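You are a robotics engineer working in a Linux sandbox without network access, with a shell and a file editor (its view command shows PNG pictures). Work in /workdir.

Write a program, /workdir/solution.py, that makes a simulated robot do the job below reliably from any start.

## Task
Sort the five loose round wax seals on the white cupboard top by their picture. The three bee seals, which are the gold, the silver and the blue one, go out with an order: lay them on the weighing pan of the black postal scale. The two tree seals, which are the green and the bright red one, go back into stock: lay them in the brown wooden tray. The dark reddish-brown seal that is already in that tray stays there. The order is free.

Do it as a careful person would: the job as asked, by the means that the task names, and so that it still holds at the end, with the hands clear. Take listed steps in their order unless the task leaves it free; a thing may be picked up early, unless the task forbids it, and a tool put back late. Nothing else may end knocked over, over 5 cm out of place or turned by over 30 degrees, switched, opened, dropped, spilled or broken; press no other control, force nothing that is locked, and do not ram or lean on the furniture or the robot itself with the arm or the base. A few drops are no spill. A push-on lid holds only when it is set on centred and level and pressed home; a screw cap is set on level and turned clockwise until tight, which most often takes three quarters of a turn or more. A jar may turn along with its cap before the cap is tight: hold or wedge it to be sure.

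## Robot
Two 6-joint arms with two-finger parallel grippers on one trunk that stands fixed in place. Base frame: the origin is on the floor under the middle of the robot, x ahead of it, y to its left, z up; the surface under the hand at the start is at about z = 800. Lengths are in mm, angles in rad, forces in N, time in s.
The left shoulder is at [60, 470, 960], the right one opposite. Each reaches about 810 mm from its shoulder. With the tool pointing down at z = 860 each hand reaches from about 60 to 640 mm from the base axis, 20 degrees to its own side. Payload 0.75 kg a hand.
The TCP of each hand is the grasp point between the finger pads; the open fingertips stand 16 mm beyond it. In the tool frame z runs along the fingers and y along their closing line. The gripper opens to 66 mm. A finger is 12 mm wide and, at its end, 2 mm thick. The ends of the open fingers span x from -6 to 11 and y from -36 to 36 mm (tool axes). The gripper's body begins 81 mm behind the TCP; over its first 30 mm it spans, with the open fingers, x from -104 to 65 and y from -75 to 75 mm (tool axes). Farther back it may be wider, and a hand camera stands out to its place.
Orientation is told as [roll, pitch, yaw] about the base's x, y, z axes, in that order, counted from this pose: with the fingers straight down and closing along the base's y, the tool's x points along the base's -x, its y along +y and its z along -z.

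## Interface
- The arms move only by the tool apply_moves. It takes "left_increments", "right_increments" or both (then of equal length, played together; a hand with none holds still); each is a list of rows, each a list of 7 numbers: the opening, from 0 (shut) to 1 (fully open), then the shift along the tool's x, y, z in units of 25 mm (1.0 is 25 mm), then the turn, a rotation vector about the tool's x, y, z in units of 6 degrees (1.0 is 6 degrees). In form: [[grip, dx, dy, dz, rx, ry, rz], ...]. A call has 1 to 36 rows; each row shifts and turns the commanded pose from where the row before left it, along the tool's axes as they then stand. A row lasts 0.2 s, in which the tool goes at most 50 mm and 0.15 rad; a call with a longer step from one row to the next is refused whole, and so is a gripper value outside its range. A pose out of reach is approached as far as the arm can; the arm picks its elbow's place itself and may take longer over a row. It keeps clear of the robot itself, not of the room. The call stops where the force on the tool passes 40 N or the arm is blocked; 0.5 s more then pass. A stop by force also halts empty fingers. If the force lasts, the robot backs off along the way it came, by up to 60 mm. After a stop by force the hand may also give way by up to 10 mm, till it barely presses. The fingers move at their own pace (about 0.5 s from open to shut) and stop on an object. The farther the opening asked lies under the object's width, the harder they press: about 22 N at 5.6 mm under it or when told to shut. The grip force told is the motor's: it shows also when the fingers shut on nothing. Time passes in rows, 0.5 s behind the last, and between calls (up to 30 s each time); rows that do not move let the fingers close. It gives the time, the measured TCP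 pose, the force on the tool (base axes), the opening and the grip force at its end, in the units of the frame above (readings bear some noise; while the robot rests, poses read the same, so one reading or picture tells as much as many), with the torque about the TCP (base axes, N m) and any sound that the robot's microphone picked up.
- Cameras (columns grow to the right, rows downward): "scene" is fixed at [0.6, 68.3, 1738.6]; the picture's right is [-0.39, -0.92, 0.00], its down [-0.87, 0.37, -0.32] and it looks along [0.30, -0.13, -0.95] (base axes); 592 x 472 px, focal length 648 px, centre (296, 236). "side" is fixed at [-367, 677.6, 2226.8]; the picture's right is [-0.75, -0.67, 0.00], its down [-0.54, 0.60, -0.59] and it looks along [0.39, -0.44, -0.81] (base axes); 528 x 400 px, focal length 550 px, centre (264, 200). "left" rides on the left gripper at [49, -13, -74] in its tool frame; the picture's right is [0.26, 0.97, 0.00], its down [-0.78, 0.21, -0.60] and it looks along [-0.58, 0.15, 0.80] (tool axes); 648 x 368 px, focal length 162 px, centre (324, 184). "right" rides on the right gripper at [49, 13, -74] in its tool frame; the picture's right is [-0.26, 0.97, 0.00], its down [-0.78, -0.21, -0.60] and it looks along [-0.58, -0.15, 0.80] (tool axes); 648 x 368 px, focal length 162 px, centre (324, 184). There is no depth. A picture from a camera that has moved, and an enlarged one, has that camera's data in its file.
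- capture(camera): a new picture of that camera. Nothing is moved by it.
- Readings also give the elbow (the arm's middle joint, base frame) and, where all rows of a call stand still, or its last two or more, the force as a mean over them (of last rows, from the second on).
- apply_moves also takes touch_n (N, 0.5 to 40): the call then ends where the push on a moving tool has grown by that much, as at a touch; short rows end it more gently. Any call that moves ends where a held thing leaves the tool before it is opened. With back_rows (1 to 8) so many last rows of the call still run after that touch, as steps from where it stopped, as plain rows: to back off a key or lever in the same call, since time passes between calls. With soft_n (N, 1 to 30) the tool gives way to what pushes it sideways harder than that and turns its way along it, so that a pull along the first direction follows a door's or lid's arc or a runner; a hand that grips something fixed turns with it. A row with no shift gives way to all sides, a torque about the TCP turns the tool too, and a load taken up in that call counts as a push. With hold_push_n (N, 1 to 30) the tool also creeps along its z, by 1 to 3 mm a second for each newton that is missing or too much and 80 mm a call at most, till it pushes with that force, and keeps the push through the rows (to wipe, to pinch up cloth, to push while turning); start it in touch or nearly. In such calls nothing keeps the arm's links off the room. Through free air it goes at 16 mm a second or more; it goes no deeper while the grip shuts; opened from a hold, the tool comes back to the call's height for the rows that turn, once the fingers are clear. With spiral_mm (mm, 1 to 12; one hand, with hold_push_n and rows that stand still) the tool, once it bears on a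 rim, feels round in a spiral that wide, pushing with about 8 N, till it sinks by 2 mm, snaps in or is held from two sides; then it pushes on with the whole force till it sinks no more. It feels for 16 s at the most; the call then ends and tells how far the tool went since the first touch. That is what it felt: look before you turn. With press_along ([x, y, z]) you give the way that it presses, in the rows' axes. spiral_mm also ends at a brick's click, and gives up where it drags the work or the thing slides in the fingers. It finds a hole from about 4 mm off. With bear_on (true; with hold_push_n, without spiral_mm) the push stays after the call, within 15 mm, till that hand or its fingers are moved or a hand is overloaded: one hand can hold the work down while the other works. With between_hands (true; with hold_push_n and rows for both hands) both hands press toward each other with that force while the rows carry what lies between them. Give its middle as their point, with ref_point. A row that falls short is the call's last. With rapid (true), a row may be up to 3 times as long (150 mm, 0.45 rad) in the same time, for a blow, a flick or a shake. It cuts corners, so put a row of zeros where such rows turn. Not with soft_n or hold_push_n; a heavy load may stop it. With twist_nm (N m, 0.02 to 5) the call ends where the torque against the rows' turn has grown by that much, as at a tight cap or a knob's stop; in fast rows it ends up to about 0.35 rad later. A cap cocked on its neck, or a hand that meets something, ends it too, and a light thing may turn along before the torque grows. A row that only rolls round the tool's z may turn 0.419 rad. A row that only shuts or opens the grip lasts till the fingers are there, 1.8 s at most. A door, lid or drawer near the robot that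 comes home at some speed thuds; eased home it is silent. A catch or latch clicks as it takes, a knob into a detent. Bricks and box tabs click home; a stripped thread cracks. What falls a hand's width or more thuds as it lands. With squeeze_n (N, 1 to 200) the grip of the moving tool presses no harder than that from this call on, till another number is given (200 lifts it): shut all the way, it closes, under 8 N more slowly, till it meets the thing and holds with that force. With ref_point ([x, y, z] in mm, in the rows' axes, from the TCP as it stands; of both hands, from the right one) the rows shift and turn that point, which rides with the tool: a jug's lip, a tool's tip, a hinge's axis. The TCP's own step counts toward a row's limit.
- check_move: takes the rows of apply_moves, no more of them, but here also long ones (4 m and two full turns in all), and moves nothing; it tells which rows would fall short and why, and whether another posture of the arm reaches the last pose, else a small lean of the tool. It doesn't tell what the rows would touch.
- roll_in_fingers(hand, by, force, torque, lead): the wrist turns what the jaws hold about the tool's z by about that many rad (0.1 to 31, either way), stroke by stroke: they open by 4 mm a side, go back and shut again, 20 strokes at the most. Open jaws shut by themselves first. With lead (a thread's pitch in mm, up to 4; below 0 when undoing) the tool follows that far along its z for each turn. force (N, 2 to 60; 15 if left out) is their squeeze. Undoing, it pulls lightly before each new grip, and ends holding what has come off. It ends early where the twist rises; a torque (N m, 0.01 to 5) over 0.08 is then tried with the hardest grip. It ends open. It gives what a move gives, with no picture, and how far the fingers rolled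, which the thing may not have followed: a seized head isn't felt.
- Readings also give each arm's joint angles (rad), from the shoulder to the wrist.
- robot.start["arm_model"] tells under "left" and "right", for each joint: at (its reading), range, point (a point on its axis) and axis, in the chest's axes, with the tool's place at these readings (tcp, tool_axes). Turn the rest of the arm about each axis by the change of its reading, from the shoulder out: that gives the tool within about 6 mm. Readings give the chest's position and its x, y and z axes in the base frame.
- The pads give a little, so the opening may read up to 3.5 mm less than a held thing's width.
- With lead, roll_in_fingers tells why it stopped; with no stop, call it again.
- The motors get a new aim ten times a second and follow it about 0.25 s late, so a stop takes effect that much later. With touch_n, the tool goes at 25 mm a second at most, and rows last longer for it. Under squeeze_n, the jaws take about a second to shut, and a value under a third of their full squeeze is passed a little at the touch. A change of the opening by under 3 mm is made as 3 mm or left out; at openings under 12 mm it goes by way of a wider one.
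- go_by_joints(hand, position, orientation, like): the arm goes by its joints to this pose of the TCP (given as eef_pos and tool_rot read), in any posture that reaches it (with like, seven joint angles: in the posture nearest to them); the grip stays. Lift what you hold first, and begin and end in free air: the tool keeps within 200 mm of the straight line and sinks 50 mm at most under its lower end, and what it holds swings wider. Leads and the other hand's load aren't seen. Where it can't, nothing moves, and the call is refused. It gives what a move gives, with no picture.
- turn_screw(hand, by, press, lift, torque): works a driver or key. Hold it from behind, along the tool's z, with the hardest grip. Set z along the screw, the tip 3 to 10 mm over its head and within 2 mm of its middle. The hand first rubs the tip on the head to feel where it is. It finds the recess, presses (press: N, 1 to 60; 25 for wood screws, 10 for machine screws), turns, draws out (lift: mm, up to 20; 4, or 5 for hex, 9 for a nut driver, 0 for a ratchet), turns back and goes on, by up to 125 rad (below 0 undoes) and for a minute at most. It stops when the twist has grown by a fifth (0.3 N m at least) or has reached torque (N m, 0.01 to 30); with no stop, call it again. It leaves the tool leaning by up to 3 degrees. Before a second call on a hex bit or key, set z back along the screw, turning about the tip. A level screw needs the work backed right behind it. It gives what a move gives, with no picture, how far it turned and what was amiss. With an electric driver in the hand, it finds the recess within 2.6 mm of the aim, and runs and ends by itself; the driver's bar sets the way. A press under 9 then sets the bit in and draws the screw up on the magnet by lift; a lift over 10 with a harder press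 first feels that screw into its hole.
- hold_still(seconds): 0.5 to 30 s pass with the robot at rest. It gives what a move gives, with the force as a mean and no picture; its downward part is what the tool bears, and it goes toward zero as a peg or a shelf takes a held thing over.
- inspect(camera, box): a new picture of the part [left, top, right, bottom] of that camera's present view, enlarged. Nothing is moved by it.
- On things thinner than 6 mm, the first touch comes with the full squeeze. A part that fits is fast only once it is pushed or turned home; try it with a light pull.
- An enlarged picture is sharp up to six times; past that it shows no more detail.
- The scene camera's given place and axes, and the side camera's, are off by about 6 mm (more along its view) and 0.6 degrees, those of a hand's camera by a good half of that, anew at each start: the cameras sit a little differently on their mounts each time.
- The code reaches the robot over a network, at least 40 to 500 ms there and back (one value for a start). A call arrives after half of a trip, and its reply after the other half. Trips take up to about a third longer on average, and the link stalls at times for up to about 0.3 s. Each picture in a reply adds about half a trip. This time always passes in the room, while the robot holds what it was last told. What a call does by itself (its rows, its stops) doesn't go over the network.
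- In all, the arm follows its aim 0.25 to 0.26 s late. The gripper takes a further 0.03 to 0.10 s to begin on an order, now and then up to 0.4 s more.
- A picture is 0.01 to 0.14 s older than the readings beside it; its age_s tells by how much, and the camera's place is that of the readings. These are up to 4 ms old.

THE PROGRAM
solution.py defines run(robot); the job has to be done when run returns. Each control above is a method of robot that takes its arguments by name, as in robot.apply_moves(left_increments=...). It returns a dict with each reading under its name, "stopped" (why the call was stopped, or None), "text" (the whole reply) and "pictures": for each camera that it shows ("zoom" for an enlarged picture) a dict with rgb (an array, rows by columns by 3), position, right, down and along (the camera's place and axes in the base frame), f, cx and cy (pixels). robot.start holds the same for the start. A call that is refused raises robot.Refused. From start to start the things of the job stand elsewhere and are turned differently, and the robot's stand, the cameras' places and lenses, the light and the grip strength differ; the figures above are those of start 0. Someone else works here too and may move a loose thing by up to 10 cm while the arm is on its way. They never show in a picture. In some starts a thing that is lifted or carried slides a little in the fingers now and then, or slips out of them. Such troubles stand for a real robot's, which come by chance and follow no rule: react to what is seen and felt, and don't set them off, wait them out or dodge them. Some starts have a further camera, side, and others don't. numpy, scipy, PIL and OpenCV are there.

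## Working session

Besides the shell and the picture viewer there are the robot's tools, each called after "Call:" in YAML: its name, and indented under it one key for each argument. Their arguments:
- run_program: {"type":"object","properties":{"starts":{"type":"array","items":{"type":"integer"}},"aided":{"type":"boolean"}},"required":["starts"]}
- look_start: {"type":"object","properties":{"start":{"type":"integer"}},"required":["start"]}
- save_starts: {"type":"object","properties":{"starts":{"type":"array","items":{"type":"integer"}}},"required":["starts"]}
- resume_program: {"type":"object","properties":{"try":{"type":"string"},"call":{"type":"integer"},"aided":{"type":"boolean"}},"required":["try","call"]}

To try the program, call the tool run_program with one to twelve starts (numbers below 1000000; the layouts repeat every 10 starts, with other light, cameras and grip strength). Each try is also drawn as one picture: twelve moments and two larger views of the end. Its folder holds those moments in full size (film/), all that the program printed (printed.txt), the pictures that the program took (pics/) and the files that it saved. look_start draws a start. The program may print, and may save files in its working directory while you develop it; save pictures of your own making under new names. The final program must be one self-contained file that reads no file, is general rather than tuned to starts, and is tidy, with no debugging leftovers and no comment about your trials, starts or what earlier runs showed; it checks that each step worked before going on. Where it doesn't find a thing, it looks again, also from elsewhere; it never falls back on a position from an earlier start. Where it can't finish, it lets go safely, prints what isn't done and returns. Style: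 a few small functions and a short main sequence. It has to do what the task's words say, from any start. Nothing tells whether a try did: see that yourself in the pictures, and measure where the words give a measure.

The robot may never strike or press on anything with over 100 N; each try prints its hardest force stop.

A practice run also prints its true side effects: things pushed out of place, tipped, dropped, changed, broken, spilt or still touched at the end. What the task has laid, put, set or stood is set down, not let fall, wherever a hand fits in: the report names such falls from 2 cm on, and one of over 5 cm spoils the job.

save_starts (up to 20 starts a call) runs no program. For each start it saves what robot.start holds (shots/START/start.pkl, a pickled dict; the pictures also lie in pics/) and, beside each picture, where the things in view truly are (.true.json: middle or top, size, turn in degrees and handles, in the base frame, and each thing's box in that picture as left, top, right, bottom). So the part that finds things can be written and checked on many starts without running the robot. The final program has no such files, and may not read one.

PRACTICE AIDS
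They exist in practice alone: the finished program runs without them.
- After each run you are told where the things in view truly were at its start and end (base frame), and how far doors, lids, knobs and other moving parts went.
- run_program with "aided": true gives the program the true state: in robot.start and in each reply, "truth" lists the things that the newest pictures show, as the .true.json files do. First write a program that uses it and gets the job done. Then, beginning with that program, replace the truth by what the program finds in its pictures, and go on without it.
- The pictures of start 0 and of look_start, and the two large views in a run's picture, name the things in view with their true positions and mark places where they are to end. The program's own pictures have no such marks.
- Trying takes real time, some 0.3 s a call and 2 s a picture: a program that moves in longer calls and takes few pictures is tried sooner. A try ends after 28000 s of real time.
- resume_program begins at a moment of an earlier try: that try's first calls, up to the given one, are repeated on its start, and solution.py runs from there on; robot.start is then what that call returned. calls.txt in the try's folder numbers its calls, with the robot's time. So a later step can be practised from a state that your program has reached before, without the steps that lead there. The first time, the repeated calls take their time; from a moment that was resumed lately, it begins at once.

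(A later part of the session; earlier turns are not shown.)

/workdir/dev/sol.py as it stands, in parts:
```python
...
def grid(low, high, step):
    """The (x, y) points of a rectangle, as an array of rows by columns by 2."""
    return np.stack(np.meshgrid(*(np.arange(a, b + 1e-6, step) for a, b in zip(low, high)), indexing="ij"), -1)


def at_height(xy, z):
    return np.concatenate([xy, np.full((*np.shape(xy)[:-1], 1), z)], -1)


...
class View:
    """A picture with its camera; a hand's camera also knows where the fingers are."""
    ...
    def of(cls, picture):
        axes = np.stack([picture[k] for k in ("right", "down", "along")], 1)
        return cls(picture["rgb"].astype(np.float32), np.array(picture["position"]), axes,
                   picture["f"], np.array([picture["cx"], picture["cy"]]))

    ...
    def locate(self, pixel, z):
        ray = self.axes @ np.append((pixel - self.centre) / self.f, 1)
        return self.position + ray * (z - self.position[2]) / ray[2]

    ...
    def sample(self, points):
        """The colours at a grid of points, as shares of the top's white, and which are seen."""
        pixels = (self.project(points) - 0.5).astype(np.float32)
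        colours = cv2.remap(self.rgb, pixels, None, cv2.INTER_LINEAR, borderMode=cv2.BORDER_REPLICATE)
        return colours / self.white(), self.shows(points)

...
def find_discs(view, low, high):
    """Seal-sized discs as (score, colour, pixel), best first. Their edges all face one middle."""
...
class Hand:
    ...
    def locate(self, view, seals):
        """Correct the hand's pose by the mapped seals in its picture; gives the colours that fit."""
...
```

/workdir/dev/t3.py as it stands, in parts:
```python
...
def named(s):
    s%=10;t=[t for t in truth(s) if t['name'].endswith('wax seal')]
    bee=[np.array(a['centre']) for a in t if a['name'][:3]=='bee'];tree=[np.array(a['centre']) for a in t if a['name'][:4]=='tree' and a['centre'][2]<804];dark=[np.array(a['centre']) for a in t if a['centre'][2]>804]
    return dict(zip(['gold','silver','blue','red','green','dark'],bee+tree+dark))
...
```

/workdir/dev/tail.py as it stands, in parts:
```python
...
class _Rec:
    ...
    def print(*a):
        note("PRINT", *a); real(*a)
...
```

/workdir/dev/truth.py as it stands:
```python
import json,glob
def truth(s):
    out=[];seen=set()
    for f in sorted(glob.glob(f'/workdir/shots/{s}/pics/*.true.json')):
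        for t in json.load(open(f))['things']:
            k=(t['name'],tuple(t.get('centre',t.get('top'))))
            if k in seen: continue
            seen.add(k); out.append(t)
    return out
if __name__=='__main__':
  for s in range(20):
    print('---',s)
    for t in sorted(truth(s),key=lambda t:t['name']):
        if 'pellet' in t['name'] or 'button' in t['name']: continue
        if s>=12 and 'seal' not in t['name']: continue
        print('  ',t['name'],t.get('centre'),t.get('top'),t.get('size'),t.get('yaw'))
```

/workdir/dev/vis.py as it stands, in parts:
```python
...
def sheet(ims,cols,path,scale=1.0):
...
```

```bash
cd /workdir && sed -n 60,175p runs/005_start0/trace.txt | cut -c1-220 | grep -v -e "place " -e "seals {" | head -90; ls runs/005_start1/pics | head -30
```

```text
[42] drive left 67.70 cmd [380.8  24.9 790.4] read [384.2  23.7 799.2] true [369.6  17.  800.4] tilt [-0.4 -0.1] F [4.6, -5.8, 8.4] w 50.00 None
[43] drive left 69.00 cmd [380.8  24.9 787.9] read [384.2  23.6 799.2] true [369.6  16.9 800.4] tilt [-0.4 -0.1] F [-1.0, 2.5, 10.8] w 49.60 None
[44] locate left [] [] 0.00 [-14.5  -6.7   1.2] [-1.6  2.8  2. ]
[44] PRINT Once more: the gold seal is not where it was.
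[45] drive left 70.80 cmd [380.8  24.9 787.9] read [384.2  23.5 799.1] true [369.6  16.8 800.3] tilt [-0.4 -0.1] F [-2.5, 3.5, 9.4] w 49.60 None
[46] drive left 73.80 cmd [380.8  24.9 950. ] read [382.1  26.4 932.4] true [367.6  19.7 933.6] tilt [1.8 1.4] F [-2.4, 4.7, -8.9] w 50.00 None
[47] drive left 78.20 cmd [ 280.  460. 1030.] read [ 282.4  461.5 1029.5] true [ 267.8  454.8 1030.7] tilt [ 2.9 -2.1] F [11.7, -2.3, 3.7] w 50.00 None
[51] ===== gold
[52] drive left 84.70 cmd [350.  50. 985.] read [350.7  51.  989.2] true [336.2  44.3 990.4] tilt [ 2.7 -1.6] F [-14.7, 21.4, -8.7] w 50.00 None
[53] locate left ['green', 'blue', 'gold', 'brown', 'silver'] ['green', 'blue', 'gold', 'brown', 'silver'] 0.72 [-12.6  -7.7   1.6] [-1.7  2.4  2. ]
[53] grasp (11.25 13.00 45.11 -25.57 0)
[53] spot (16.39 21.02 [372.5 198.5 818. ])
[54] drive left 88.20 cmd [383.3  25.  913.4] read [382.1  26.4 918.2] true [369.5  18.7 919.9] tilt [0.1 0.2] F [-16.4, 22.3, -3.4] w 50.00 None
[55] drive left 90.00 cmd [383.3  25.  845.4] read [384.9  23.3 854. ] true [372.3  15.6 855.7] tilt [-0.5 -0.1] F [2.9, -5.0, 6.4] w 50.00 None
[56] locate left ['blue', 'gold', 'silver'] ['blue', 'gold', 'silver'] 0.23 [-13.3  -6.7   1.8] [-1.7  2.4  2.3]
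[57] drive left 92.00 cmd [381.7  25.7 809.8] read [384.3  24.4 818.5] true [371.1  17.7 820.4] tilt [-0.5  0.1] F [3.6, -4.6, 5.9] w 50.00 None
[58] locate left ['gold'] ['gold'] 0.08 [-14.7  -6.7   1.4] [-1.7  2.4  2.3]
[58] way [  0.9  -0.4 -19.6]
[59] drive left 94.10 cmd [382.6  25.3 792.1] read [385.3  22.8 800.6] true [370.6  16.2 802.1] tilt [-0.4  0.1] F [2.8, -3.4, 5.2] w 50.00 None
[60] drive left 95.50 cmd [382.6  25.3 789.6] read [385.4  22.7 798.8] true [370.7  16.  800.3] tilt [-0.5 -0.1] F [4.5, -7.6, 8.3] w 50.00 None
[61] drive left 96.90 cmd [382.6  25.3 787.1] read [385.4  22.7 798.7] true [370.7  16.  800.2] tilt [-0.5 -0.1] F [4.1, -7.9, 11.7] w 50.00 None
[62] locate left [] [] 0.00 [-14.7  -6.7   1.4] [-1.7  2.4  2.3]
[62] PRINT Once more: the gold seal is not where it was.
[63] drive left 98.60 cmd [382.6  25.3 787.1] read [385.4  22.7 798.8] true [370.7  16.  800.3] tilt [-0.5 -0.1] F [4.8, -6.8, 12.0] w 50.00 None
[64] drive left 101.60 cmd [382.6  25.3 950. ] read [384.4  25.3 936.2] true [369.6  18.6 937.7] tilt [1.5 1. ] F [-5.6, 8.6, -8.1] w 50.00 None
[65] drive left 105.90 cmd [ 280.  460. 1030.] read [ 281.7  460.4 1031.3] true [ 267.   453.7 1032.8] tilt [ 2.5 -2.3] F [11.9, -1.6, 3.9] w 50.00 None
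[69] ===== gold
[70] drive left 112.40 cmd [350.  50. 985.] read [351.7  51.4 991.3] true [337.   44.8 992.7] tilt [ 2.2 -1.9] F [-13.1, 20.1, -7.9] w 50.00 None
[71] locate left ['blue', 'green', 'gold', 'brown', 'silver'] ['blue', 'green', 'gold', 'brown', 'silver'] 0.93 [-13.5  -7.2   1.6] [-1.8  2.2  1.9]
[71] grasp (11.25 13.00 43.53 -25.57 0)
[71] spot (16.39 21.02 [372.5 198.5 818. ])
[72] drive left 116.00 cmd [384.1  24.5 913.4] read [382.6  25.1 918.2] true [369.2  17.8 919.8] tilt [0.1 0.2] F [-15.0, 22.0, -3.2] w 50.00 None
[73] drive left 117.80 cmd [384.1  24.5 845.4] read [385.7  21.  853.4] true [372.2  13.7 855. ] tilt [-0.6 -0.2] F [3.1, -4.9, 5.9] w 50.00 None
[74] locate left ['blue', 'gold', 'silver'] ['blue', 'gold', 'silver'] 0.25 [-13.1  -6.5   1.9] [-1.8  2.3  2.3]
[75] drive left 119.80 cmd [381.9  27.3 810.6] read [384.6  23.8 819.3] true [371.5  17.3 821.2] tilt [-0.6 -0.1] F [3.6, -5.6, 5.9] w 50.00 None
[76] locate left ['gold'] ['gold'] 0.11 [-14.9  -6.6   1.4] [-1.8  2.3  2.3]
[76] way [  0.7  -0.1 -20.4]
[77] drive left 122.00 cmd [382.5  27.2 792.2] read [384.5  24.2 801.3] true [369.6  17.6 802.7] tilt [-0.4 -0. ] F [1.2, -2.7, 6.3] w 50.00 None
[78] drive left 123.30 cmd [382.5  27.2 789.7] read [384.5  24.4 799.9] true [369.6  17.8 801.3] tilt [-0.5 -0.1] F [4.5, -4.6, 5.6] w 50.00 None
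[79] drive left 124.70 cmd [382.5  27.2 787.2] read [384.6  24.2 798.8] true [369.7  17.6 800.2] tilt [-0.5 -0.1] F [3.9, -5.7, 9.8] w 50.00 None
[80] drive left 126.00 cmd [382.5  27.2 784.7] read [384.6  24.2 798.7] true [369.7  17.6 800.1] tilt [-0.6 -0.1] F [2.3, -3.3, 11.8] w 50.00 None
[81] locate left [] [] 0.00 [-14.9  -6.6   1.4] [-1.8  2.3  2.3]
[81] PRINT Once more: the gold seal is not where it was.
[82] drive left 127.80 cmd [382.5  27.2 784.7] read [384.6  24.2 798.7] true [369.7  17.6 800.1] tilt [-0.6 -0.1] F [1.4, -2.5, 12.3] w 50.00 None
[83] drive left 130.70 cmd [382.5  27.2 950. ] read [382.9  28.  934.9] true [368.   21.3 936.3] tilt [1.5 1.2] F [-5.1, 7.1, -8.4] w 50.00 None
[84] drive left 135.10 cmd [ 280.  460. 1030.] read [ 281.9  460.1 1030.4] true [ 267.1  453.5 1031.8] tilt [ 2.2 -2.3] F [11.8, -1.5, 3.7] w 50.00 None
[88] ===== gold
[89] drive left 141.50 cmd [350.  50. 985.] read [351.6  51.1 989.9] true [336.7  44.5 991.3] tilt [ 2.  -1.8] F [-14.5, 21.6, -8.8] w 50.00 None
[90] locate left ['blue', 'green', 'brown', 'gold', 'silver'] ['blue', 'green', 'brown', 'gold', 'silver'] 0.36 [-13.6  -7.5   1.4] [-1.9  2.1  2. ]
[90] grasp (11.25 10.89 43.39 -25.57 0)
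[90] spot (16.39 21.02 [372.5 198.5 818. ])
[91] drive left 145.10 cmd [384.3  24.8 913.6] read [382.3  26.2 918.3] true [368.7  18.8 919.7] tilt [-0.1  0.2] F [-13.8, 18.4, -1.9] w 50.00 None
[92] drive left 146.90 cmd [384.3  24.8 845.6] read [384.6  23.8 854.3] true [371.   16.4 855.7] tilt [-0.8 -0.2] F [2.3, -4.7, 6.2] w 50.00 None
[93] locate left ['blue', 'gold', 'silver'] ['blue', 'gold', 'silver'] 0.38 [-13.3  -6.6   1.6] [-1.8  2.2  2.3]
[94] drive left 148.80 cmd [383.2  24.6 809.9] read [386.4  22.9 818.6] true [373.1  16.4 820.3] tilt [-0.6  0.1] F [3.0, -4.2, 5.8] w 50.00 None
[95] locate left ['gold'] ['gold'] 0.05 [-14.5  -6.6   1.3] [-1.8  2.2  2.3]
[95] way [ -1.2   1.  -19.6]
[96] drive left 151.00 cmd [382.   25.6 792.4] read [384.9  24.8 800.8] true [370.4  18.2 802.2] tilt [-0.6  0.1] F [1.5, -1.8, 5.2] w 50.00 None
[97] drive left 152.40 cmd [382.   25.6 789.9] read [385.1  24.8 799. ] true [370.6  18.2 800.4] tilt [-0.5  0.1] F [1.5, -1.8, 7.1] w 50.00 None
[98] drive left 153.70 cmd [382.   25.6 787.4] read [385.2  24.6 799. ] true [370.7  18.  800.4] tilt [-0.7  0. ] F [-0.2, -0.5, 10.4] w 49.60 None
[99] locate left [] [] 0.00 [-14.5  -6.6   1.3] [-1.8  2.2  2.3]
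[99] PRINT Once more: the gold seal is not where it was.
[100] drive left 155.50 cmd [382.   25.6 787.4] read [385.1  24.6 799. ] true [370.6  18.  800.4] tilt [-0.7  0. ] F [0.0, 0.2, 10.3] w 49.60 None
[101] drive left 158.40 cmd [382.   25.6 950. ] read [382.5  27.3 934. ] true [368.   20.7 935.4] tilt [1.5 1.3] F [-2.6, 5.2, -9.5] w 50.00 None
[102] drive left 162.80 cmd [ 280.  460. 1030.] read [ 284.4  460.7 1030. ] true [ 269.9  454.  1031.3] tilt [ 2.4 -2.3] F [8.1, -1.5, 0.9] w 50.00 None
[106] ===== gold
[107] drive left 169.10 cmd [350.  50. 985.] read [349.   51.6 988.7] true [334.5  45.  990. ] tilt [ 2.1 -1.6] F [-8.0, 12.9, -2.8] w 50.00 None
[108] locate left ['blue', 'green', 'brown', 'gold', 'silver'] ['blue', 'green', 'brown', 'gold', 'silver'] 1.06 [-13.4  -6.8   0.4] [-2.   2.1  2. ]
[108] grasp (11.25 10.90 42.29 -25.57 0)
[108] spot (16.39 21.02 [372.5 198.5 818. ])
[109] drive left 172.60 cmd [384.1  24.1 914.6] read [382.1  25.6 919.1] true [368.7  18.8 919.6] tilt [0.1 0.2] F [-14.8, 22.0, -3.1] w 50.00 None
[110] drive left 174.30 cmd [384.1  24.1 846.6] read [385.8  21.  854.2] true [372.3  14.2 854.7] tilt [-0.4 -0.1] F [4.1, -7.5, 6.6] w 50.00 None
[111] locate left ['blue', 'gold', 'silver'] ['blue', 'gold', 'silver'] 0.44 [-13.   -6.2   1.7] [-2.   2.3  2.4]
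[112] drive left 176.30 cmd [381.9  26.7 811.1] read [384.5  23.9 819.5] true [371.5  17.7 821.2] tilt [-0.3 -0. ] F [3.4, -5.9, 5.3] w 50.00 None
[113] locate left ['gold'] ['gold'] 0.11 [-14.7  -6.7   1.3] [-2.   2.3  2.4]
[113] way [  0.6   0.  -20.6]
[114] drive left 178.40 cmd [382.5  26.7 792.5] read [385.6  23.1 801.1] true [371.   16.4 802.4] tilt [-0.3 -0. ] F [3.1, -4.5, 5.2] w 50.00 None
[115] drive left 179.80 cmd [382.5  26.7 790. ] read [385.3  23.5 799. ] true [370.7  16.8 800.3] tilt [-0.3 -0. ] F [2.5, -5.3, 7.6] w 50.00 None
[116] drive left 181.20 cmd [382.5  26.7 787.5] read [385.3  23.4 798.9] true [370.7  16.7 800.2] tilt [-0.3 -0. ] F [4.8, -6.8, 11.6] w 49.60 None
[117] locate left [] [] 0.00 [-14.7  -6.7   1.3] [-2.   2.3  2.4]
[117] PRINT Once more: the gold seal is not where it was.
[118] drive left 182.90 cmd [382.5  26.7 787.5] read [385.4  23.4 798.9] true [370.7  16.7 800.2] tilt [-0.4 -0. ] F [3.5, -6.2, 11.4] w 49.60 None
[119] drive left 185.90 cmd [382.5  26.7 950. ] read [384.5  26.6 932.8] true [369.8  19.8 934.1] tilt [1.7 1.2] F [-2.4, 5.0, -8.5] w 50.00 None
[120] drive left 190.20 cmd [ 280.  460. 1030.] read [ 283.2  461.  1031.2] true [ 268.5  454.3 1032.5] tilt [ 2.1 -2.6] F [11.2, -0.9, 4.5] w 50.00 None
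[124] ===== gold
[125] drive left 196.50 cmd [350.  50. 985.] read [350.9  51.5 988.3] true [336.2  44.8 989.6] tilt [ 1.7 -2.1] F [-14.1, 21.5, -8.5] w 50.00 None
[126] locate left ['blue', 'green', 'gold', 'brown', 'silver'] ['blue', 'green', 'gold', 'brown', 'silver'] 0.53 [-13.4  -7.4   1.2] [-1.9  2.1  1.9]
000_left.json
000_left.png
000_right.json
000_right.png
000_scene.json
000_scene.png
000_side.json
000_side.png
004_scene.json
004_scene.png
005_zoom.json
005_zoom.png
006_zoom.json
006_zoom.png
007_zoom.json
007_zoom.png
010_zoom.json
010_zoom.png
011_left.json
011_left.png
015_scene.json
015_scene.png
016_zoom.json
016_zoom.png
017_zoom.json
017_zoom.png
018_zoom.json
018_zoom.png
021_left.json
021_left.png
```

View /workdir/runs/005_start0/film.png

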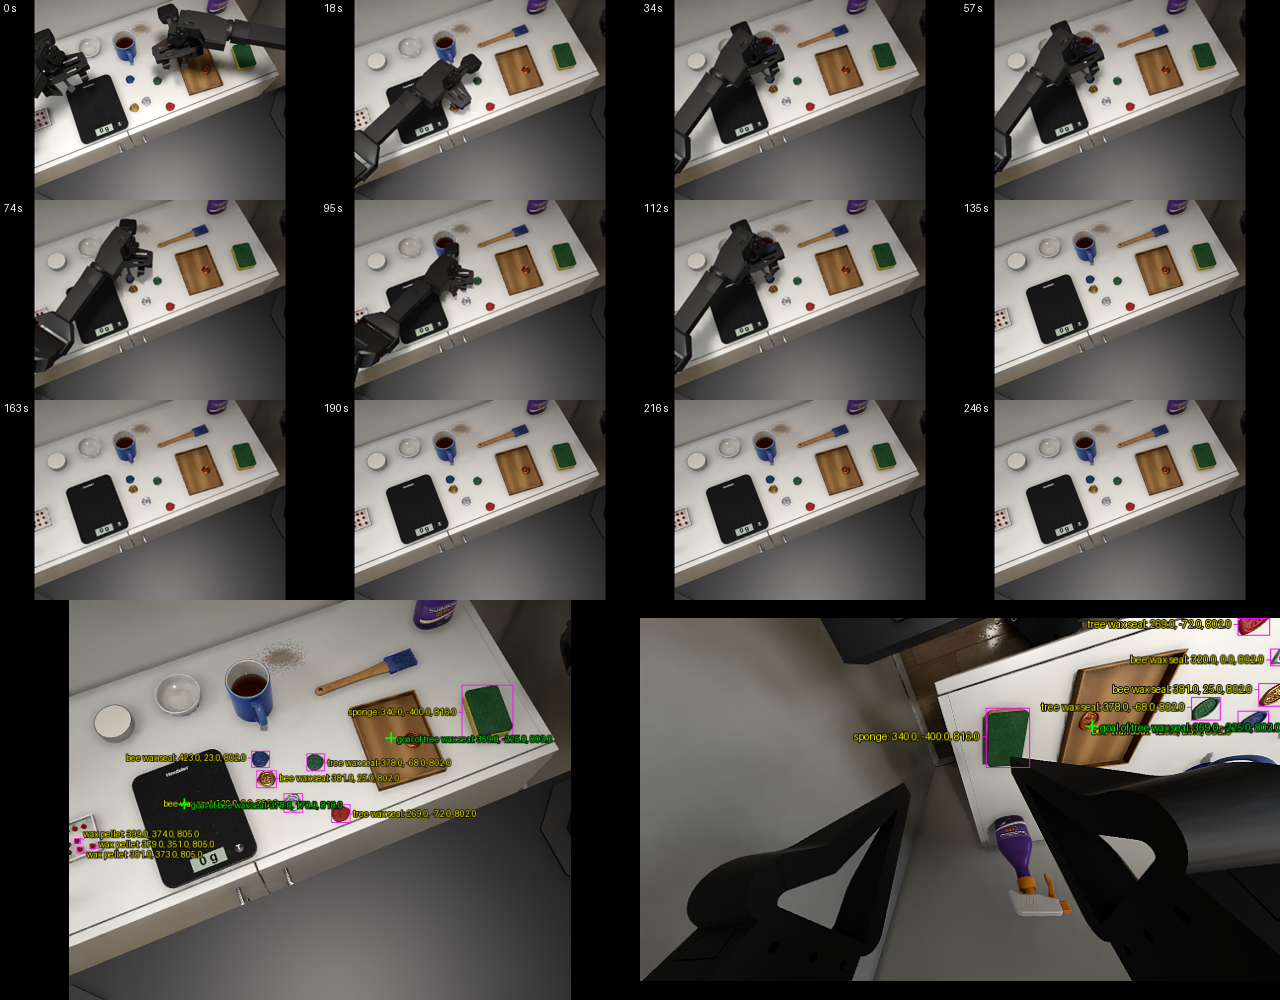

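```bash
cd /workdir && cat dev/vis.py; python -c "
import sys; sys.path.insert(0,'dev')
from vis import sheet
import cv2
from PIL import Image
import numpy as np
fs=['runs/005_start0/pics/%s.png'%n for n in ('010_zoom','011_left','015_zoom','030_zoom','032_zoom','049_zoom','054_zoom')]+['runs/005_start1/pics/%s.png'%n for n in ('010_zoom','011_left','005_zoom','006_zoom','007_zoom')]
ims=[np.array(Image.open(f).convert('RGB')) for f in fs]
print([i.shape for i in ims])
sheet(ims,3,'/tmp/a.png',0.85)
"
```

```text
import numpy as np, cv2
from PIL import Image
def sheet(ims,cols,path,scale=1.0):
    ims=[np.clip(i,0,255).astype(np.uint8) for i in ims]
    ims=[np.dstack([i]*3) if i.ndim==2 else i for i in ims]
    if scale!=1: ims=[cv2.resize(i,None,fx=scale,fy=scale,interpolation=cv2.INTER_AREA) for i in ims]
    h=max(i.shape[0] for i in ims)+2;w=max(i.shape[1] for i in ims)+2
    W=np.zeros((h*((len(ims)+cols-1)//cols),w*cols,3),np.uint8)
    for k,i in enumerate(ims): W[k//cols*h:k//cols*h+i.shape[0],k%cols*w:k%cols*w+i.shape[1]]=i
    Image.fromarray(W).save(path)
[(368, 648, 3), (368, 648, 3), (368, 648, 3), (368, 648, 3), (368, 648, 3), (368, 648, 3), (368, 648, 3), (368, 648, 3), (368, 648, 3), (472, 592, 3), (472, 592, 3), (472, 592, 3)]
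```

View /tmp/a.png

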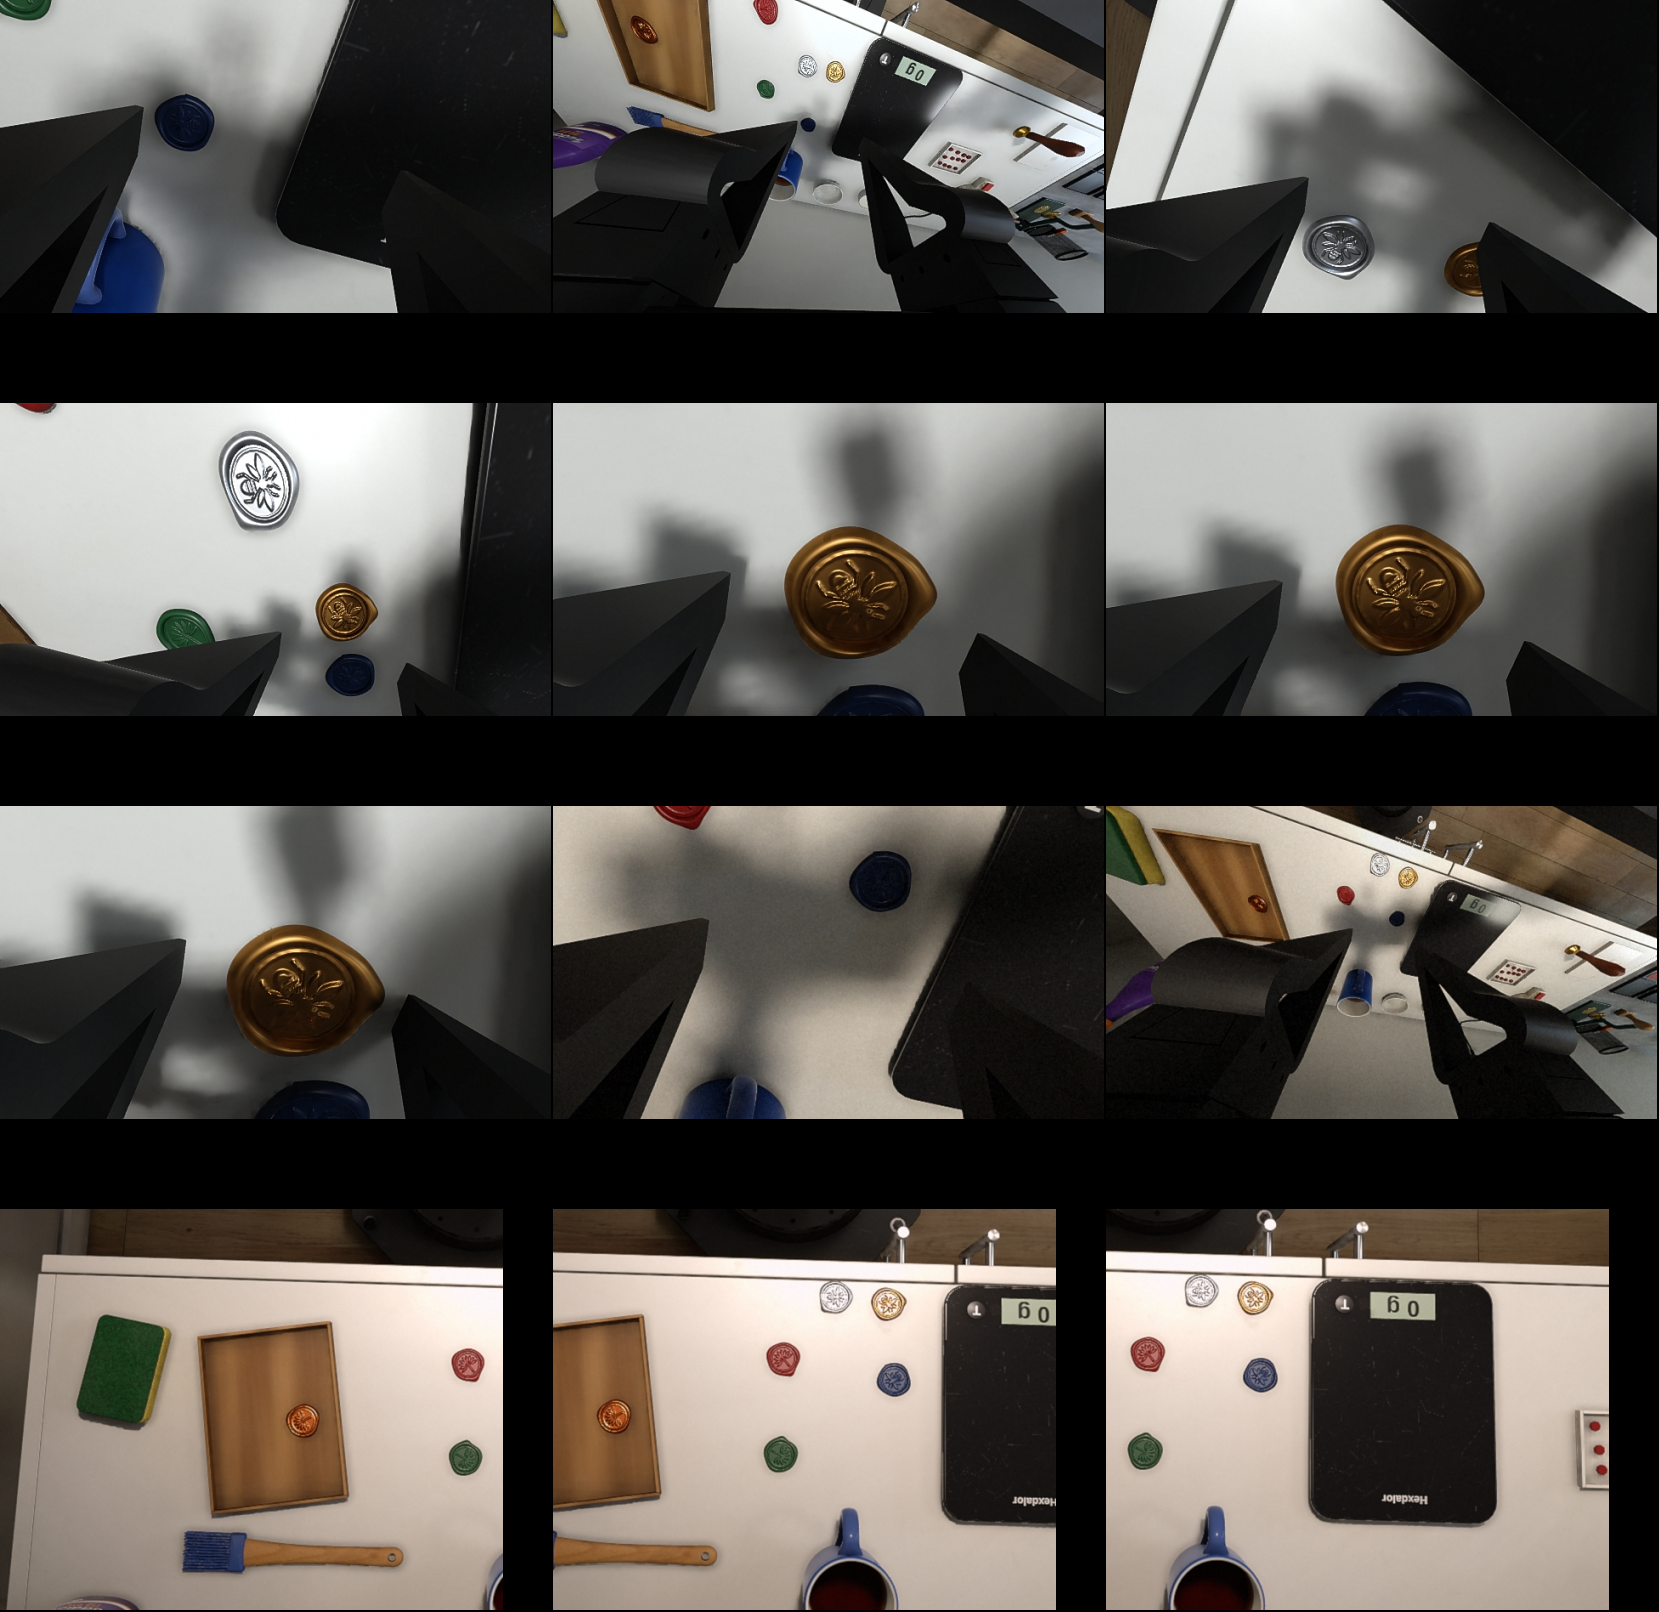

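```bash
cd /workdir && cat dev/t9.py; cat dev/t3.py | head -30; sed -n 1,200p dev/per.py | grep -n "def true_pose" -A25; python - <<'E'
import pickle
L=pickle.load(open('runs/005_start1/log.pkl','rb'))
print(L[0][2].keys()); print(L[0][2]['truth'])
print(L[4][0],L[4][2].keys()); print(L[4][2]['truth'])
print(L[9][0],L[9][2]['truth'])
E
```

```text
import pickle,sys,numpy as np,time
sys.path.insert(0,'dev')
import sol
from t3 import named
from truth import truth
sol.note=lambda *a:print('  ',*a)
np.set_printoptions(precision=1,suppress=True,linewidth=200,legacy='1.25')
for s in [3,7,8]:
    L=pickle.load(open(f'runs/003_start{s}/log.pkl','rb'))
    class Rb:
        start=pickle.load(open(f'shots/{s}/start.pkl','rb'));k=0
        def capture(s,camera): return {'pictures':{camera:L[0]['pic']}}
        def inspect(s,camera,box): s.k+=1;return {'pictures':{'zoom':L[s.k]['pic']}}
    r=Rb();t0=time.time();top=sol.Top(r);print(s,time.time()-t0,[(t['name'],t['centre'],t['yaw']) for t in truth(s) if t['name'] in('postal scale','wax seal tray') and 'centre' in t])
    h=sol.Hand(r,'left');h.read(L[5]['read']);r.inspect=lambda camera,box:{'pictures':{'zoom':L[5]['pic']}};r.capture=lambda camera:{'pictures':{camera:L[5]['pic']}}
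    h.find_mount();v=h.look();h.locate(v,top.seals);top.add(h.corrected(v));print(time.time()-t0)
    ob=top.obstacles('blue');y,l=sol.plan_grasp(h,top.seals['blue'],top.places['scale'],ob);sol.plan_spot(h,top.places['scale'],[],ob,y,l);print(len(ob),time.time()-t0)
import pickle,sys,numpy as np,cv2,json
sys.path.insert(0,'dev')
from vis import *; from per import *; from truth import truth
from lib0 import pose
np.set_printoptions(precision=1,suppress=True,linewidth=170,sign=' ',floatmode='fixed')
def named(s):
    s%=10;t=[t for t in truth(s) if t['name'].endswith('wax seal')]
    bee=[np.array(a['centre']) for a in t if a['name'][:3]=='bee'];tree=[np.array(a['centre']) for a in t if a['name'][:4]=='tree' and a['centre'][2]<804];dark=[np.array(a['centre']) for a in t if a['centre'][2]>804]
    return dict(zip(['gold','silver','blue','red','green','dark'],bee+tree+dark))
if __name__=='__main__':
  for s in [3,7,12,15]:
    L=pickle.load(open(f'runs/003_start{s}/log.pkl','rb'));T=named(s)
    for e in L[5:]:
        x,n,rms=true_pose(e['pic'],T)
        p,R=pose(e['read'],e['h'])
        if x is None or n<5: continue
        tip=p+R[:,2]*16
        dt=Rot.from_rotvec(x[:3]).apply(tip-e['pic']['position'])+e['pic']['position']+x[3:]-tip
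        print(s,e['h'][0],e['tag'],e['cmd'][0].astype(int),'yaw%4d'%np.degrees(e['read'][e['h']+'_tool_rot'][2]),n,'%.1f'%rms,'rot',np.degrees(x[:3]),'tip',dt)
54:def true_pose(p,T,x0=None):
55-    "T: name->xyz"
56-    x=np.zeros(6) if x0 is None else x0
57-    for it,gate in enumerate((70,25,10,6)):
58-        q=moved(p,x)
59-        out,im,sc=discs(q,(220,-330),(540,330),802,0.42)
60-        P=[];U=[]
61-        for n,t in T.items():
62-            t2=back(q,project(q,t),802)[0]
63-            c=[o for o in out if name_of(o[2])==n and np.linalg.norm(o[0]-t2)<gate and (it>0 or (n!='silver' and o[1]>0.5))]
64-            if c:
65-                o=max(c,key=lambda o:o[1]);P.append(t);U.append(project(q,o[0]))
66-        if len(P)<3: return None,len(P),0
67-        P=np.array(P);U=np.array(U)
68-        f=lambda x:np.r_[((back(moved(p,x),U,P[:,2])-P)[:,:2]).ravel()/0.7,x[3:]/15,x[:3]/0.1]
69-        r=least_squares(f,x,loss='soft_l1');x=r.x
70-    return x,len(P),np.sqrt(np.mean(r.fun[:-6]**2))*0.7
71-def named_truth(s):
72-    from truth import truth
73-    import json
74-    tr=json.load(open(f'/workdir/shots/{s%10}/pics/000_scene.true.json'))['things']
75-    allt=truth(s%10)+truth(s%10+10)
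76-    T={};tray=[t for t in allt if t['name']=='wax seal tray' and 'top' in t][0]['top']
77-    return allt
dict_keys(['stopped', 'text', 'clock', 'left_eef_pos', 'left_tool_rot', 'left_ft_force', 'left_wrist_torque', 'left_grip_width', 'left_grip_force', 'left_joint angles', 'left_elbow', 'right_eef_pos', 'right_tool_rot', 'right_ft_force', 'right_wrist_torque', 'right_grip_width', 'right_grip_force', 'right_joint angles', 'right_elbow', 'chest position', 'chest axes', 'truth', 'pictures', 'arm_model'])
[{'name': 'bee wax seal', 'centre': [319.0, 83.0, 802.0], 'size': [32.0, 32.0, 4.0], 'yaw': -43.0, 'tilt': 0, 'foot_top_z': [800.0, 804.0]}, {'name': 'postal scale pan', 'top': [428.0, 220.0, 818.0], 'size': [146.0, 140.0], 'yaw': -90.0}, {'name': 'bee wax seal', 'centre': [314.0, 33.0, 802.0], 'size': [32.0, 32.0, 4.0], 'yaw': 3.0, 'tilt': 0, 'foot_top_z': [800.0, 804.0]}, {'name': 'bee wax seal', 'centre': [392.0, 90.0, 802.0], 'size': [32.0, 32.0, 4.0], 'yaw': -144.0, 'tilt': 0, 'foot_top_z': [800.0, 804.0]}, {'name': 'tree wax seal', 'centre': [375.0, -17.0, 802.0], 'size': [32.0, 33.0, 4.0], 'yaw': 132.0, 'tilt': 0, 'foot_top_z': [800.0, 804.0]}, {'name': 'wax seal tray', 'top': [431.0, -205.0, 803.0], 'size': [164.0, 124.0], 'yaw': 9.0}, {'name': 'tree wax seal', 'centre': [466.0, -17.0, 802.0], 'size': [33.0, 32.0, 4.0], 'yaw': -26.0, 'tilt': 0, 'foot_top_z': [800.0, 804.0]}, {'name': 'postal scale tare button', 'centre': [324.0, 165.0, 819.0], 'handles': [[324.0, 165.0, 821.0]], 'moves': 'slides', 'axis': [0.0, 0.0, -1.0], 'now': -0.0, 'shut_open': [0.0, 2.0]}, {'name': 'postal scale', 'centre': [410.0, 220.0, 809.0], 'size': [170.0, 220.0, 18.0], 'yaw': -90.0, 'tilt': 0, 'foot_top_z': [800.0, 818.0]}, {'name': 'tree wax seal', 'centre': [435.0, -175.0, 805.0],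 'size': [32.0, 32.0, 4.0], 'yaw': -151.0, 'tilt': 0, 'foot_top_z': [803.0, 807.0]}, {'name': 'wax seal tray', 'centre': [431.0, -205.0, 809.0], 'size': [170.0, 130.0, 18.0], 'yaw': 9.0, 'tilt': 0, 'foot_top_z': [800.0, 818.0]}, {'name': 'mug', 'centre': [565.0, 45.0, 847.0], 'size': [116.0, 78.0, 95.0], 'yaw': 180.0, 'tilt': 0, 'foot_top_z': [800.0, 895.0], 'handles': [[511.0, 45.0, 855.0]]}, {'name': 'wax pellet', 'centre': [429.0, 401.0, 805.0], 'size': [10.0, 10.0, 5.0], 'yaw': -39.0, 'tilt': 0, 'foot_top_z': [803.0, 808.0]}, {'name': 'wax pellet', 'centre': [451.0, 404.0, 805.0], 'size': [10.0, 10.0, 5.0], 'yaw': 29.0, 'tilt': 0, 'foot_top_z': [803.0, 808.0]}, {'name': 'sponge', 'centre': [390.0, -350.0, 816.0], 'corners': [[439.0, -328.0, 803.0], [351.0, -313.0, 803.0], [341.0, -372.0, 817.0], [429.0, -387.0, 829.0]], 'top_z': 832.0}, {'name': 'wax pellet', 'centre': [469.0, 406.0, 805.0], 'size': [10.0, 10.0, 5.0], 'yaw': 97.0, 'tilt': 0, 'foot_top_z': [803.0, 808.0]}]
inspect dict_keys(['stopped', 'text', '1.81 times; it has an f, cx and cy of its own', 'truth', 'pictures'])
[{'name': 'bee wax seal', 'centre': [319.0, 83.0, 802.0], 'size': [32.0, 32.0, 4.0], 'yaw': -43.0, 'tilt': 0, 'foot_top_z': [800.0, 804.0]}, {'name': 'postal scale pan', 'top': [428.0, 220.0, 818.0], 'size': [146.0, 140.0], 'yaw': -90.0}, {'name': 'bee wax seal', 'centre': [314.0, 33.0, 802.0], 'size': [32.0, 32.0, 4.0], 'yaw': 3.0, 'tilt': 0, 'foot_top_z': [800.0, 804.0]}, {'name': 'bee wax seal', 'centre': [392.0, 90.0, 802.0], 'size': [32.0, 32.0, 4.0], 'yaw': -144.0, 'tilt': 0, 'foot_top_z': [800.0, 804.0]}, {'name': 'tree wax seal', 'centre': [375.0, -17.0, 802.0], 'size': [32.0, 33.0, 4.0], 'yaw': 132.0, 'tilt': 0, 'foot_top_z': [800.0, 804.0]}, {'name': 'wax seal tray', 'top': [431.0,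 -205.0, 803.0], 'size': [164.0, 124.0], 'yaw': 9.0}, {'name': 'tree wax seal', 'centre': [466.0, -17.0, 802.0], 'size': [33.0, 32.0, 4.0], 'yaw': -26.0, 'tilt': 0, 'foot_top_z': [800.0, 804.0]}, {'name': 'bee seal die', 'centre': [350.0, 510.0, 844.0], 'size': [25.0, 25.0, 88.0], 'yaw': -90.0, 'tilt': 0, 'foot_top_z': [800.0, 888.0]}, {'name': 'sponge', 'centre': [390.0, -350.0, 816.0], 'corners': [[439.0, -328.0, 803.0], [351.0, -313.0, 803.0], [341.0, -372.0, 817.0], [429.0, -387.0, 829.0]], 'top_z': 832.0}, {'name': 'wax pellet', 'centre': [429.0, 401.0, 805.0], 'size': [10.0, 10.0, 5.0], 'yaw': -39.0, 'tilt': 0, 'foot_top_z': [803.0, 808.0]}, {'name': 'wax pellet tray', 'centre': [450.0, 430.0, 806.0], 'size': [90.0, 70.0, 12.0], 'yaw': -90.0, 'tilt': 0, 'foot_top_z': [800.0, 812.0]}, {'name': 'wax pellet', 'centre': [451.0, 404.0, 805.0], 'size': [10.0, 10.0, 5.0], 'yaw': 29.0, 'tilt': 0, 'foot_top_z': [803.0, 808.0]}, {'name': 'stone tile', 'centre': [360.0, 620.0, 804.0], 'size': [100.0, 100.0, 9.0], 'yaw': -90.0, 'tilt': 0, 'foot_top_z': [800.0, 809.0]}, {'name': 'wax pellet', 'centre': [469.0, 406.0, 805.0], 'size': [10.0, 10.0, 5.0], 'yaw': 97.0, 'tilt': 0, 'foot_top_z': [803.0, 808.0]}, {'name': 'wax warmer switch', 'centre': [489.0, 560.0, 822.0], 'handles': [[496.0, 560.0, 826.0]], 'moves': 'turns', 'axis': [0.0, -1.0, 0.0], 'pivot': [490.0, 560.0, 821.0], 'now': 8.0, 'shut_open': [8.0, -8.0]}, {'name': 'postal scale', 'centre': [410.0, 220.0, 809.0], 'size': [170.0, 220.0, 18.0], 'yaw': -90.0, 'tilt': 0, 'foot_top_z': [800.0, 818.0]}]
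capture [{'name': 'bee wax seal', 'centre': [319.0, 83.0, 802.0], 'size': [32.0, 32.0, 4.0], 'yaw': -43.0, 'tilt': 0, 'foot_top_z': [800.0, 804.0]}, {'name': 'postal scale pan', 'top': [428.0, 220.0, 818.0], 'size': [146.0, 140.0], 'yaw': -90.0}, {'name': 'bee wax seal', 'centre': [314.0, 33.0, 802.0], 'size': [32.0, 32.0, 4.0], 'yaw': 3.0, 'tilt': 0, 'foot_top_z': [800.0, 804.0]}, {'name': 'bee wax seal', 'centre': [392.0, 90.0, 802.0], 'size': [32.0, 32.0, 4.0], 'yaw': -144.0, 'tilt': 0, 'foot_top_z': [800.0, 804.0]}, {'name': 'tree wax seal', 'centre': [375.0, -17.0, 802.0], 'size': [32.0, 33.0, 4.0], 'yaw': 132.0, 'tilt': 0, 'foot_top_z': [800.0, 804.0]}, {'name': 'wax seal tray', 'top': [431.0, -205.0, 803.0], 'size': [164.0, 124.0], 'yaw': 9.0}, {'name': 'tree wax seal', 'centre': [466.0, -17.0, 802.0], 'size': [33.0, 32.0, 4.0], 'yaw': -26.0, 'tilt': 0, 'foot_top_z': [800.0, 804.0]}, {'name': 'postal scale tare button', 'centre': [324.0, 165.0, 819.0], 'handles': [[324.0, 165.0, 821.0]], 'moves': 'slides', 'axis': [0.0, 0.0, -1.0], 'now': -0.0, 'shut_open': [0.0, 2.0]}, {'name': 'postal scale', 'centre': [410.0, 220.0, 809.0], 'size': [170.0, 220.0, 18.0], 'yaw': -90.0, 'tilt': 0, 'foot_top_z': [800.0, 818.0]}, {'name': 'sponge', 'centre': [390.0, -350.0, 816.0], 'corners': [[439.0, -328.0, 803.0], [351.0, -313.0, 803.0], [341.0, -372.0, 817.0], [429.0, -387.0, 829.0]], 'top_z': 832.0}, {'name': 'mug', 'centre': [565.0, 45.0, 847.0], 'size': [116.0, 78.0, 95.0], 'yaw': 180.0, 'tilt': 0, 'foot_top_z': [800.0, 895.0], 'handles': [[511.0, 45.0, 855.0]]}, {'name': 'tree wax seal', 'centre': [435.0, -175.0, 805.0], 'size': [32.0, 32.0, 4.0], 'yaw': -151.0, 'tilt': 0, 'foot_top_z': [803.0, 807.0]}, {'name': 'wax seal tray', 'centre': [431.0, -205.0, 809.0], 'size': [170.0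, 130.0, 18.0], 'yaw': 9.0, 'tilt': 0, 'foot_top_z': [800.0, 818.0]}, {'name': 'dye dish', 'centre': [645.0, 170.0, 815.0], 'size': [85.0, 83.0, 30.0], 'yaw': -90.0, 'tilt': 0, 'foot_top_z': [800.0, 830.0]}, {'name': 'paste brush', 'centre': [560.0, -180.0, 806.0], 'size': [206.0, 36.0, 11.0], 'yaw': -90.0, 'tilt': 0, 'foot_top_z': [800.0, 811.0], 'handles': [[560.0, -141.0, 805.0]]}, {'name': 'spray bottle trigger', 'centre': [630.0, -319.0, 980.0], 'handles': [[630.0, -313.0, 975.0]], 'moves': 'turns', 'axis': [-1.0, 0.0, 0.0], 'pivot': [630.0, -324.0, 1003.0], 'now': -0.0, 'shut_open': [0.0, 20.0]}]
```

```bash
cd /workdir && cat > dev/t10.py <<'E'
import pickle,sys,numpy as np,cv2,colorsys
sys.path.insert(0,'dev')
import sol
from t3 import named
from vis import sheet
sol.note=lambda *a:None
def load(path):
    L=pickle.load(open(path,'rb'))
    for n,k,r in L:
        for p in r.get('pictures',{}).values():
            p['rgb']=cv2.imdecode(p.pop('jpg'),cv2.IMREAD_UNCHANGED)
    return L
def patches(pic,T,gate):
    v=sol.View.of(pic);out=[]
    D=sol.find_discs(v,*sol.AREA)
    P=[(sc,v.locate(px,802)) for sc,c,px in D]
    # best common shift
    best=(0,None)
    for sc,p in P:
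        for t in T.values():
            d=(p-t)[:2]
            if np.linalg.norm(d)>gate: continue
            n=sum(max([s for s,q in P if np.linalg.norm((q-u)[:2]-d)<10]+[0]) for u in T.values())
            if n>best[0]: best=(n,d)
    if best[1] is None: return out
    for n,t in T.items():
        c=[(s,q) for s,q in P if np.linalg.norm((q-t)[:2]-best[1])<10]
        if c:
            s,q=max(c,key=lambda a:a[0])
            col,_=v.sample(q+sol.at_height(sol.grid((-18,-18),(18,18),1),0))
            out.append((n,s,col))
    return out
if __name__=='__main__':
    out=[]
    for s in [3,4,7,8,12,15]:
        L=pickle.load(open(f'runs/003_start{s}/log.pkl','rb'));T=named(s)
        for i,e in enumerate(L):
            if i in(0,4): continue
            out+=[(s,'z' if i<4 else 'h')+o for o in patches(e['pic'],T,30 if i<4 else 45)]
    for s in [0,1]:
        L=load(f'runs/005_start{s}/log.pkl');T=named(s)
        for i,(n,k,r) in enumerate(L[:70]):
            if s==0 and i>=12: T['gold']=np.array([381,25,802.])
            if n in('inspect','capture'):
                out+=[(s,'z' if k['camera']=='scene' else 'h')+o for o in patches(list(r['pictures'].values())[0],T,30)]
    for s in range(20):
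        st=pickle.load(open(f'shots/{s}/start.pkl','rb'));T=named(s)
        out+=[(s,'s')+o for o in patches(st['pictures']['scene'],T,30)]
    pickle.dump(out,open('/tmp/patches.pkl','wb'));print(len(out))
E
python dev/t10.py && python - <<'E'
import pickle,numpy as np,colorsys,sys
sys.path.insert(0,'/workdir/dev')
import sol
from vis import sheet
O=pickle.load(open('/tmp/patches.pkl','rb'))
r=abs(sol.grid((-18,-18),(18,18),1)@[1,1j])
def feat(col):
    px=col[r<14]
    l=np.log(px+0.03)
    c=(l-l.mean(1,keepdims=True))
    z=c@np.exp(2j*np.pi*np.arange(3)/3)
    m=z.mean()
    return np.degrees(np.angle(m)),abs(m)
for n in ['red','dark','gold','green','blue','silver']:
    for kind in 'zsh':
        F=np.array([feat(o[4]) for o in O if o[2]==n and o[1]==kind])
        print(n,kind,len(F),'hue',np.percentile(F[:,0],[0,5,50,95,100]).round(0),'mag',np.percentile(F[:,1],[0,5,50,95,100]).round(2))
ims=[]
for n in ['red','dark','gold','green','blue','silver']:
    X=sorted([o for o in O if o[2]==n],key=lambda o:feat(o[4])[1 if n=='silver' else 0])
    idx=np.linspace(0,len(X)-1,12).astype(int);idx=[0,1,2,3]+list(idx[1:-1])+[-4,-3,-2,-1]
    ims+=[np.kron(X[i][4]*220,np.ones((2,2,1))) for i in idx]
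sheet(ims,18,'/tmp/a.png')
E
```

```text
1004
red z 63 hue [-2. -1.  2.  2.  3.] mag [0.58 0.59 0.62 1.23 1.23]
red s 18 hue [-2. -2.  1.  2.  3.] mag [0.53 0.56 0.81 1.07 1.11]
red h 94 hue [-2. -1.  1.  2.  3.] mag [0.43 0.62 1.08 1.31 1.4 ]
dark z 45 hue [23. 23. 34. 34. 34.] mag [1.12 1.15 1.19 1.27 1.37]
dark s 12 hue [24. 24. 27. 32. 32.] mag [1.07 1.12 1.3  1.42 1.44]
dark h 40 hue [21. 22. 30. 34. 34.] mag [0.98 1.16 1.32 1.44 1.45]
gold z 56 hue [36. 37. 40. 46. 47.] mag [0.2  0.21 0.42 0.9  0.91]
gold s 19 hue [38. 40. 41. 51. 52.] mag [0.16 0.18 0.44 0.72 0.8 ]
gold h 105 hue [37. 38. 41. 46. 48.] mag [0.27 0.46 0.75 1.08 1.12]
green z 65 hue [124. 125. 126. 141. 142.] mag [0.24 0.28 0.3  0.56 0.56]
green s 20 hue [121. 123. 135. 141. 142.] mag [0.13 0.22 0.33 0.47 0.49]
green h 104 hue [126. 130. 135. 138. 140.] mag [0.23 0.29 0.44 0.54 0.6 ]
blue z 54 hue [-144. -144. -136. -131. -131.] mag [0.29 0.31 0.43 0.86 0.87]
blue s 20 hue [-144. -143. -138. -134. -132.] mag [0.28 0.28 0.47 0.73 0.74]
blue h 114 hue [-144. -142. -139. -135. -130.] mag [0.19 0.45 0.64 0.78 0.8 ]
silver z 54 hue [-144. -143. -140. -134. -132.] mag [0.04 0.04 0.06 0.08 0.08]
silver s 18 hue [-151. -145. -134. -124. -117.] mag [0.02 0.03 0.04 0.08 0.09]
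silver h 103 hue [-145. -143. -136. -114. -105.] mag [0.01 0.02 0.04 0.07 0.08]
```

View /tmp/a.png

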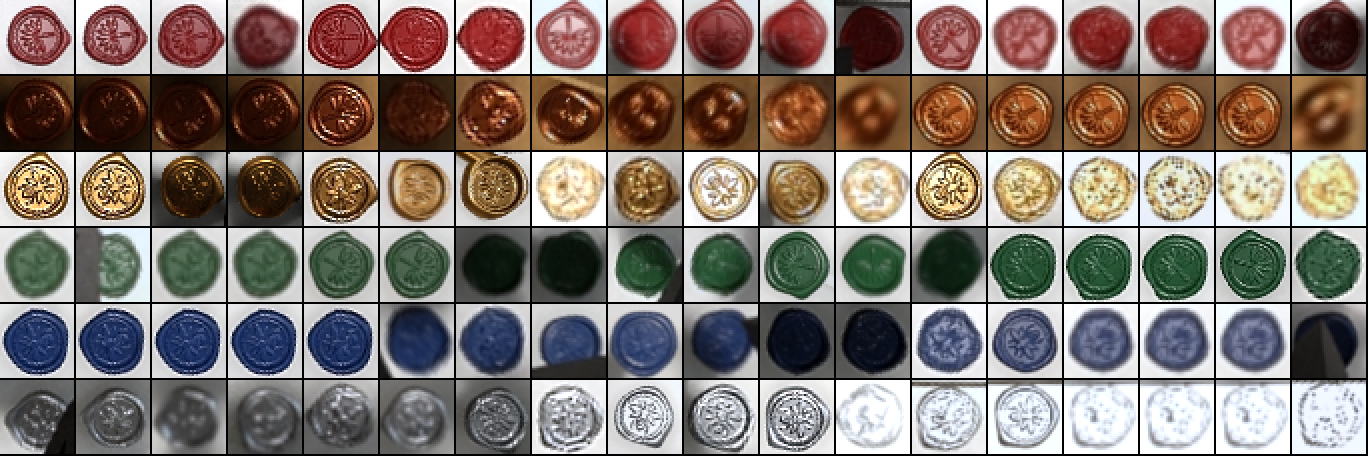

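```bash
cd /workdir && python - <<'E'
import pickle,numpy as np,colorsys,sys,cv2
sys.path.insert(0,'/workdir/dev')
import sol
from vis import sheet
O=pickle.load(open('/tmp/patches.pkl','rb'))
r=abs(sol.grid((-18,-18),(18,18),1)@[1,1j])
W=np.full((700,1400,3),255,np.uint8)
C={'red':(255,0,0),'dark':(120,60,0),'gold':(230,180,0),'green':(0,160,0),'blue':(0,0,255),'silver':(120,120,120)}
for k,off in enumerate((0.03,0.1)):
  for o in O:
    l=np.log(o[4][r<14]+off).mean(0)
    a,b=l[0]-l[1],l[1]-l[2]
    cv2.circle(W,(int(k*700+200+a*300),int(400-b*300)),3 if o[1]=='h' else 5,C[o[2]],1)
  for g in np.arange(-0.5,1.6,0.25):
    cv2.line(W,(int(k*700+200+g*300),0),(int(k*700+200+g*300),700),(0,0,0) if abs(g)<.01 else (220,220,220),1)
    cv2.line(W,(0,int(400-g*300)),(1400,int(400-g*300)),(0,0,0) if abs(g)<.01 else (220,220,220),1)
sheet([W],1,'/tmp/a.png')
E
```

```text
(no output)
```

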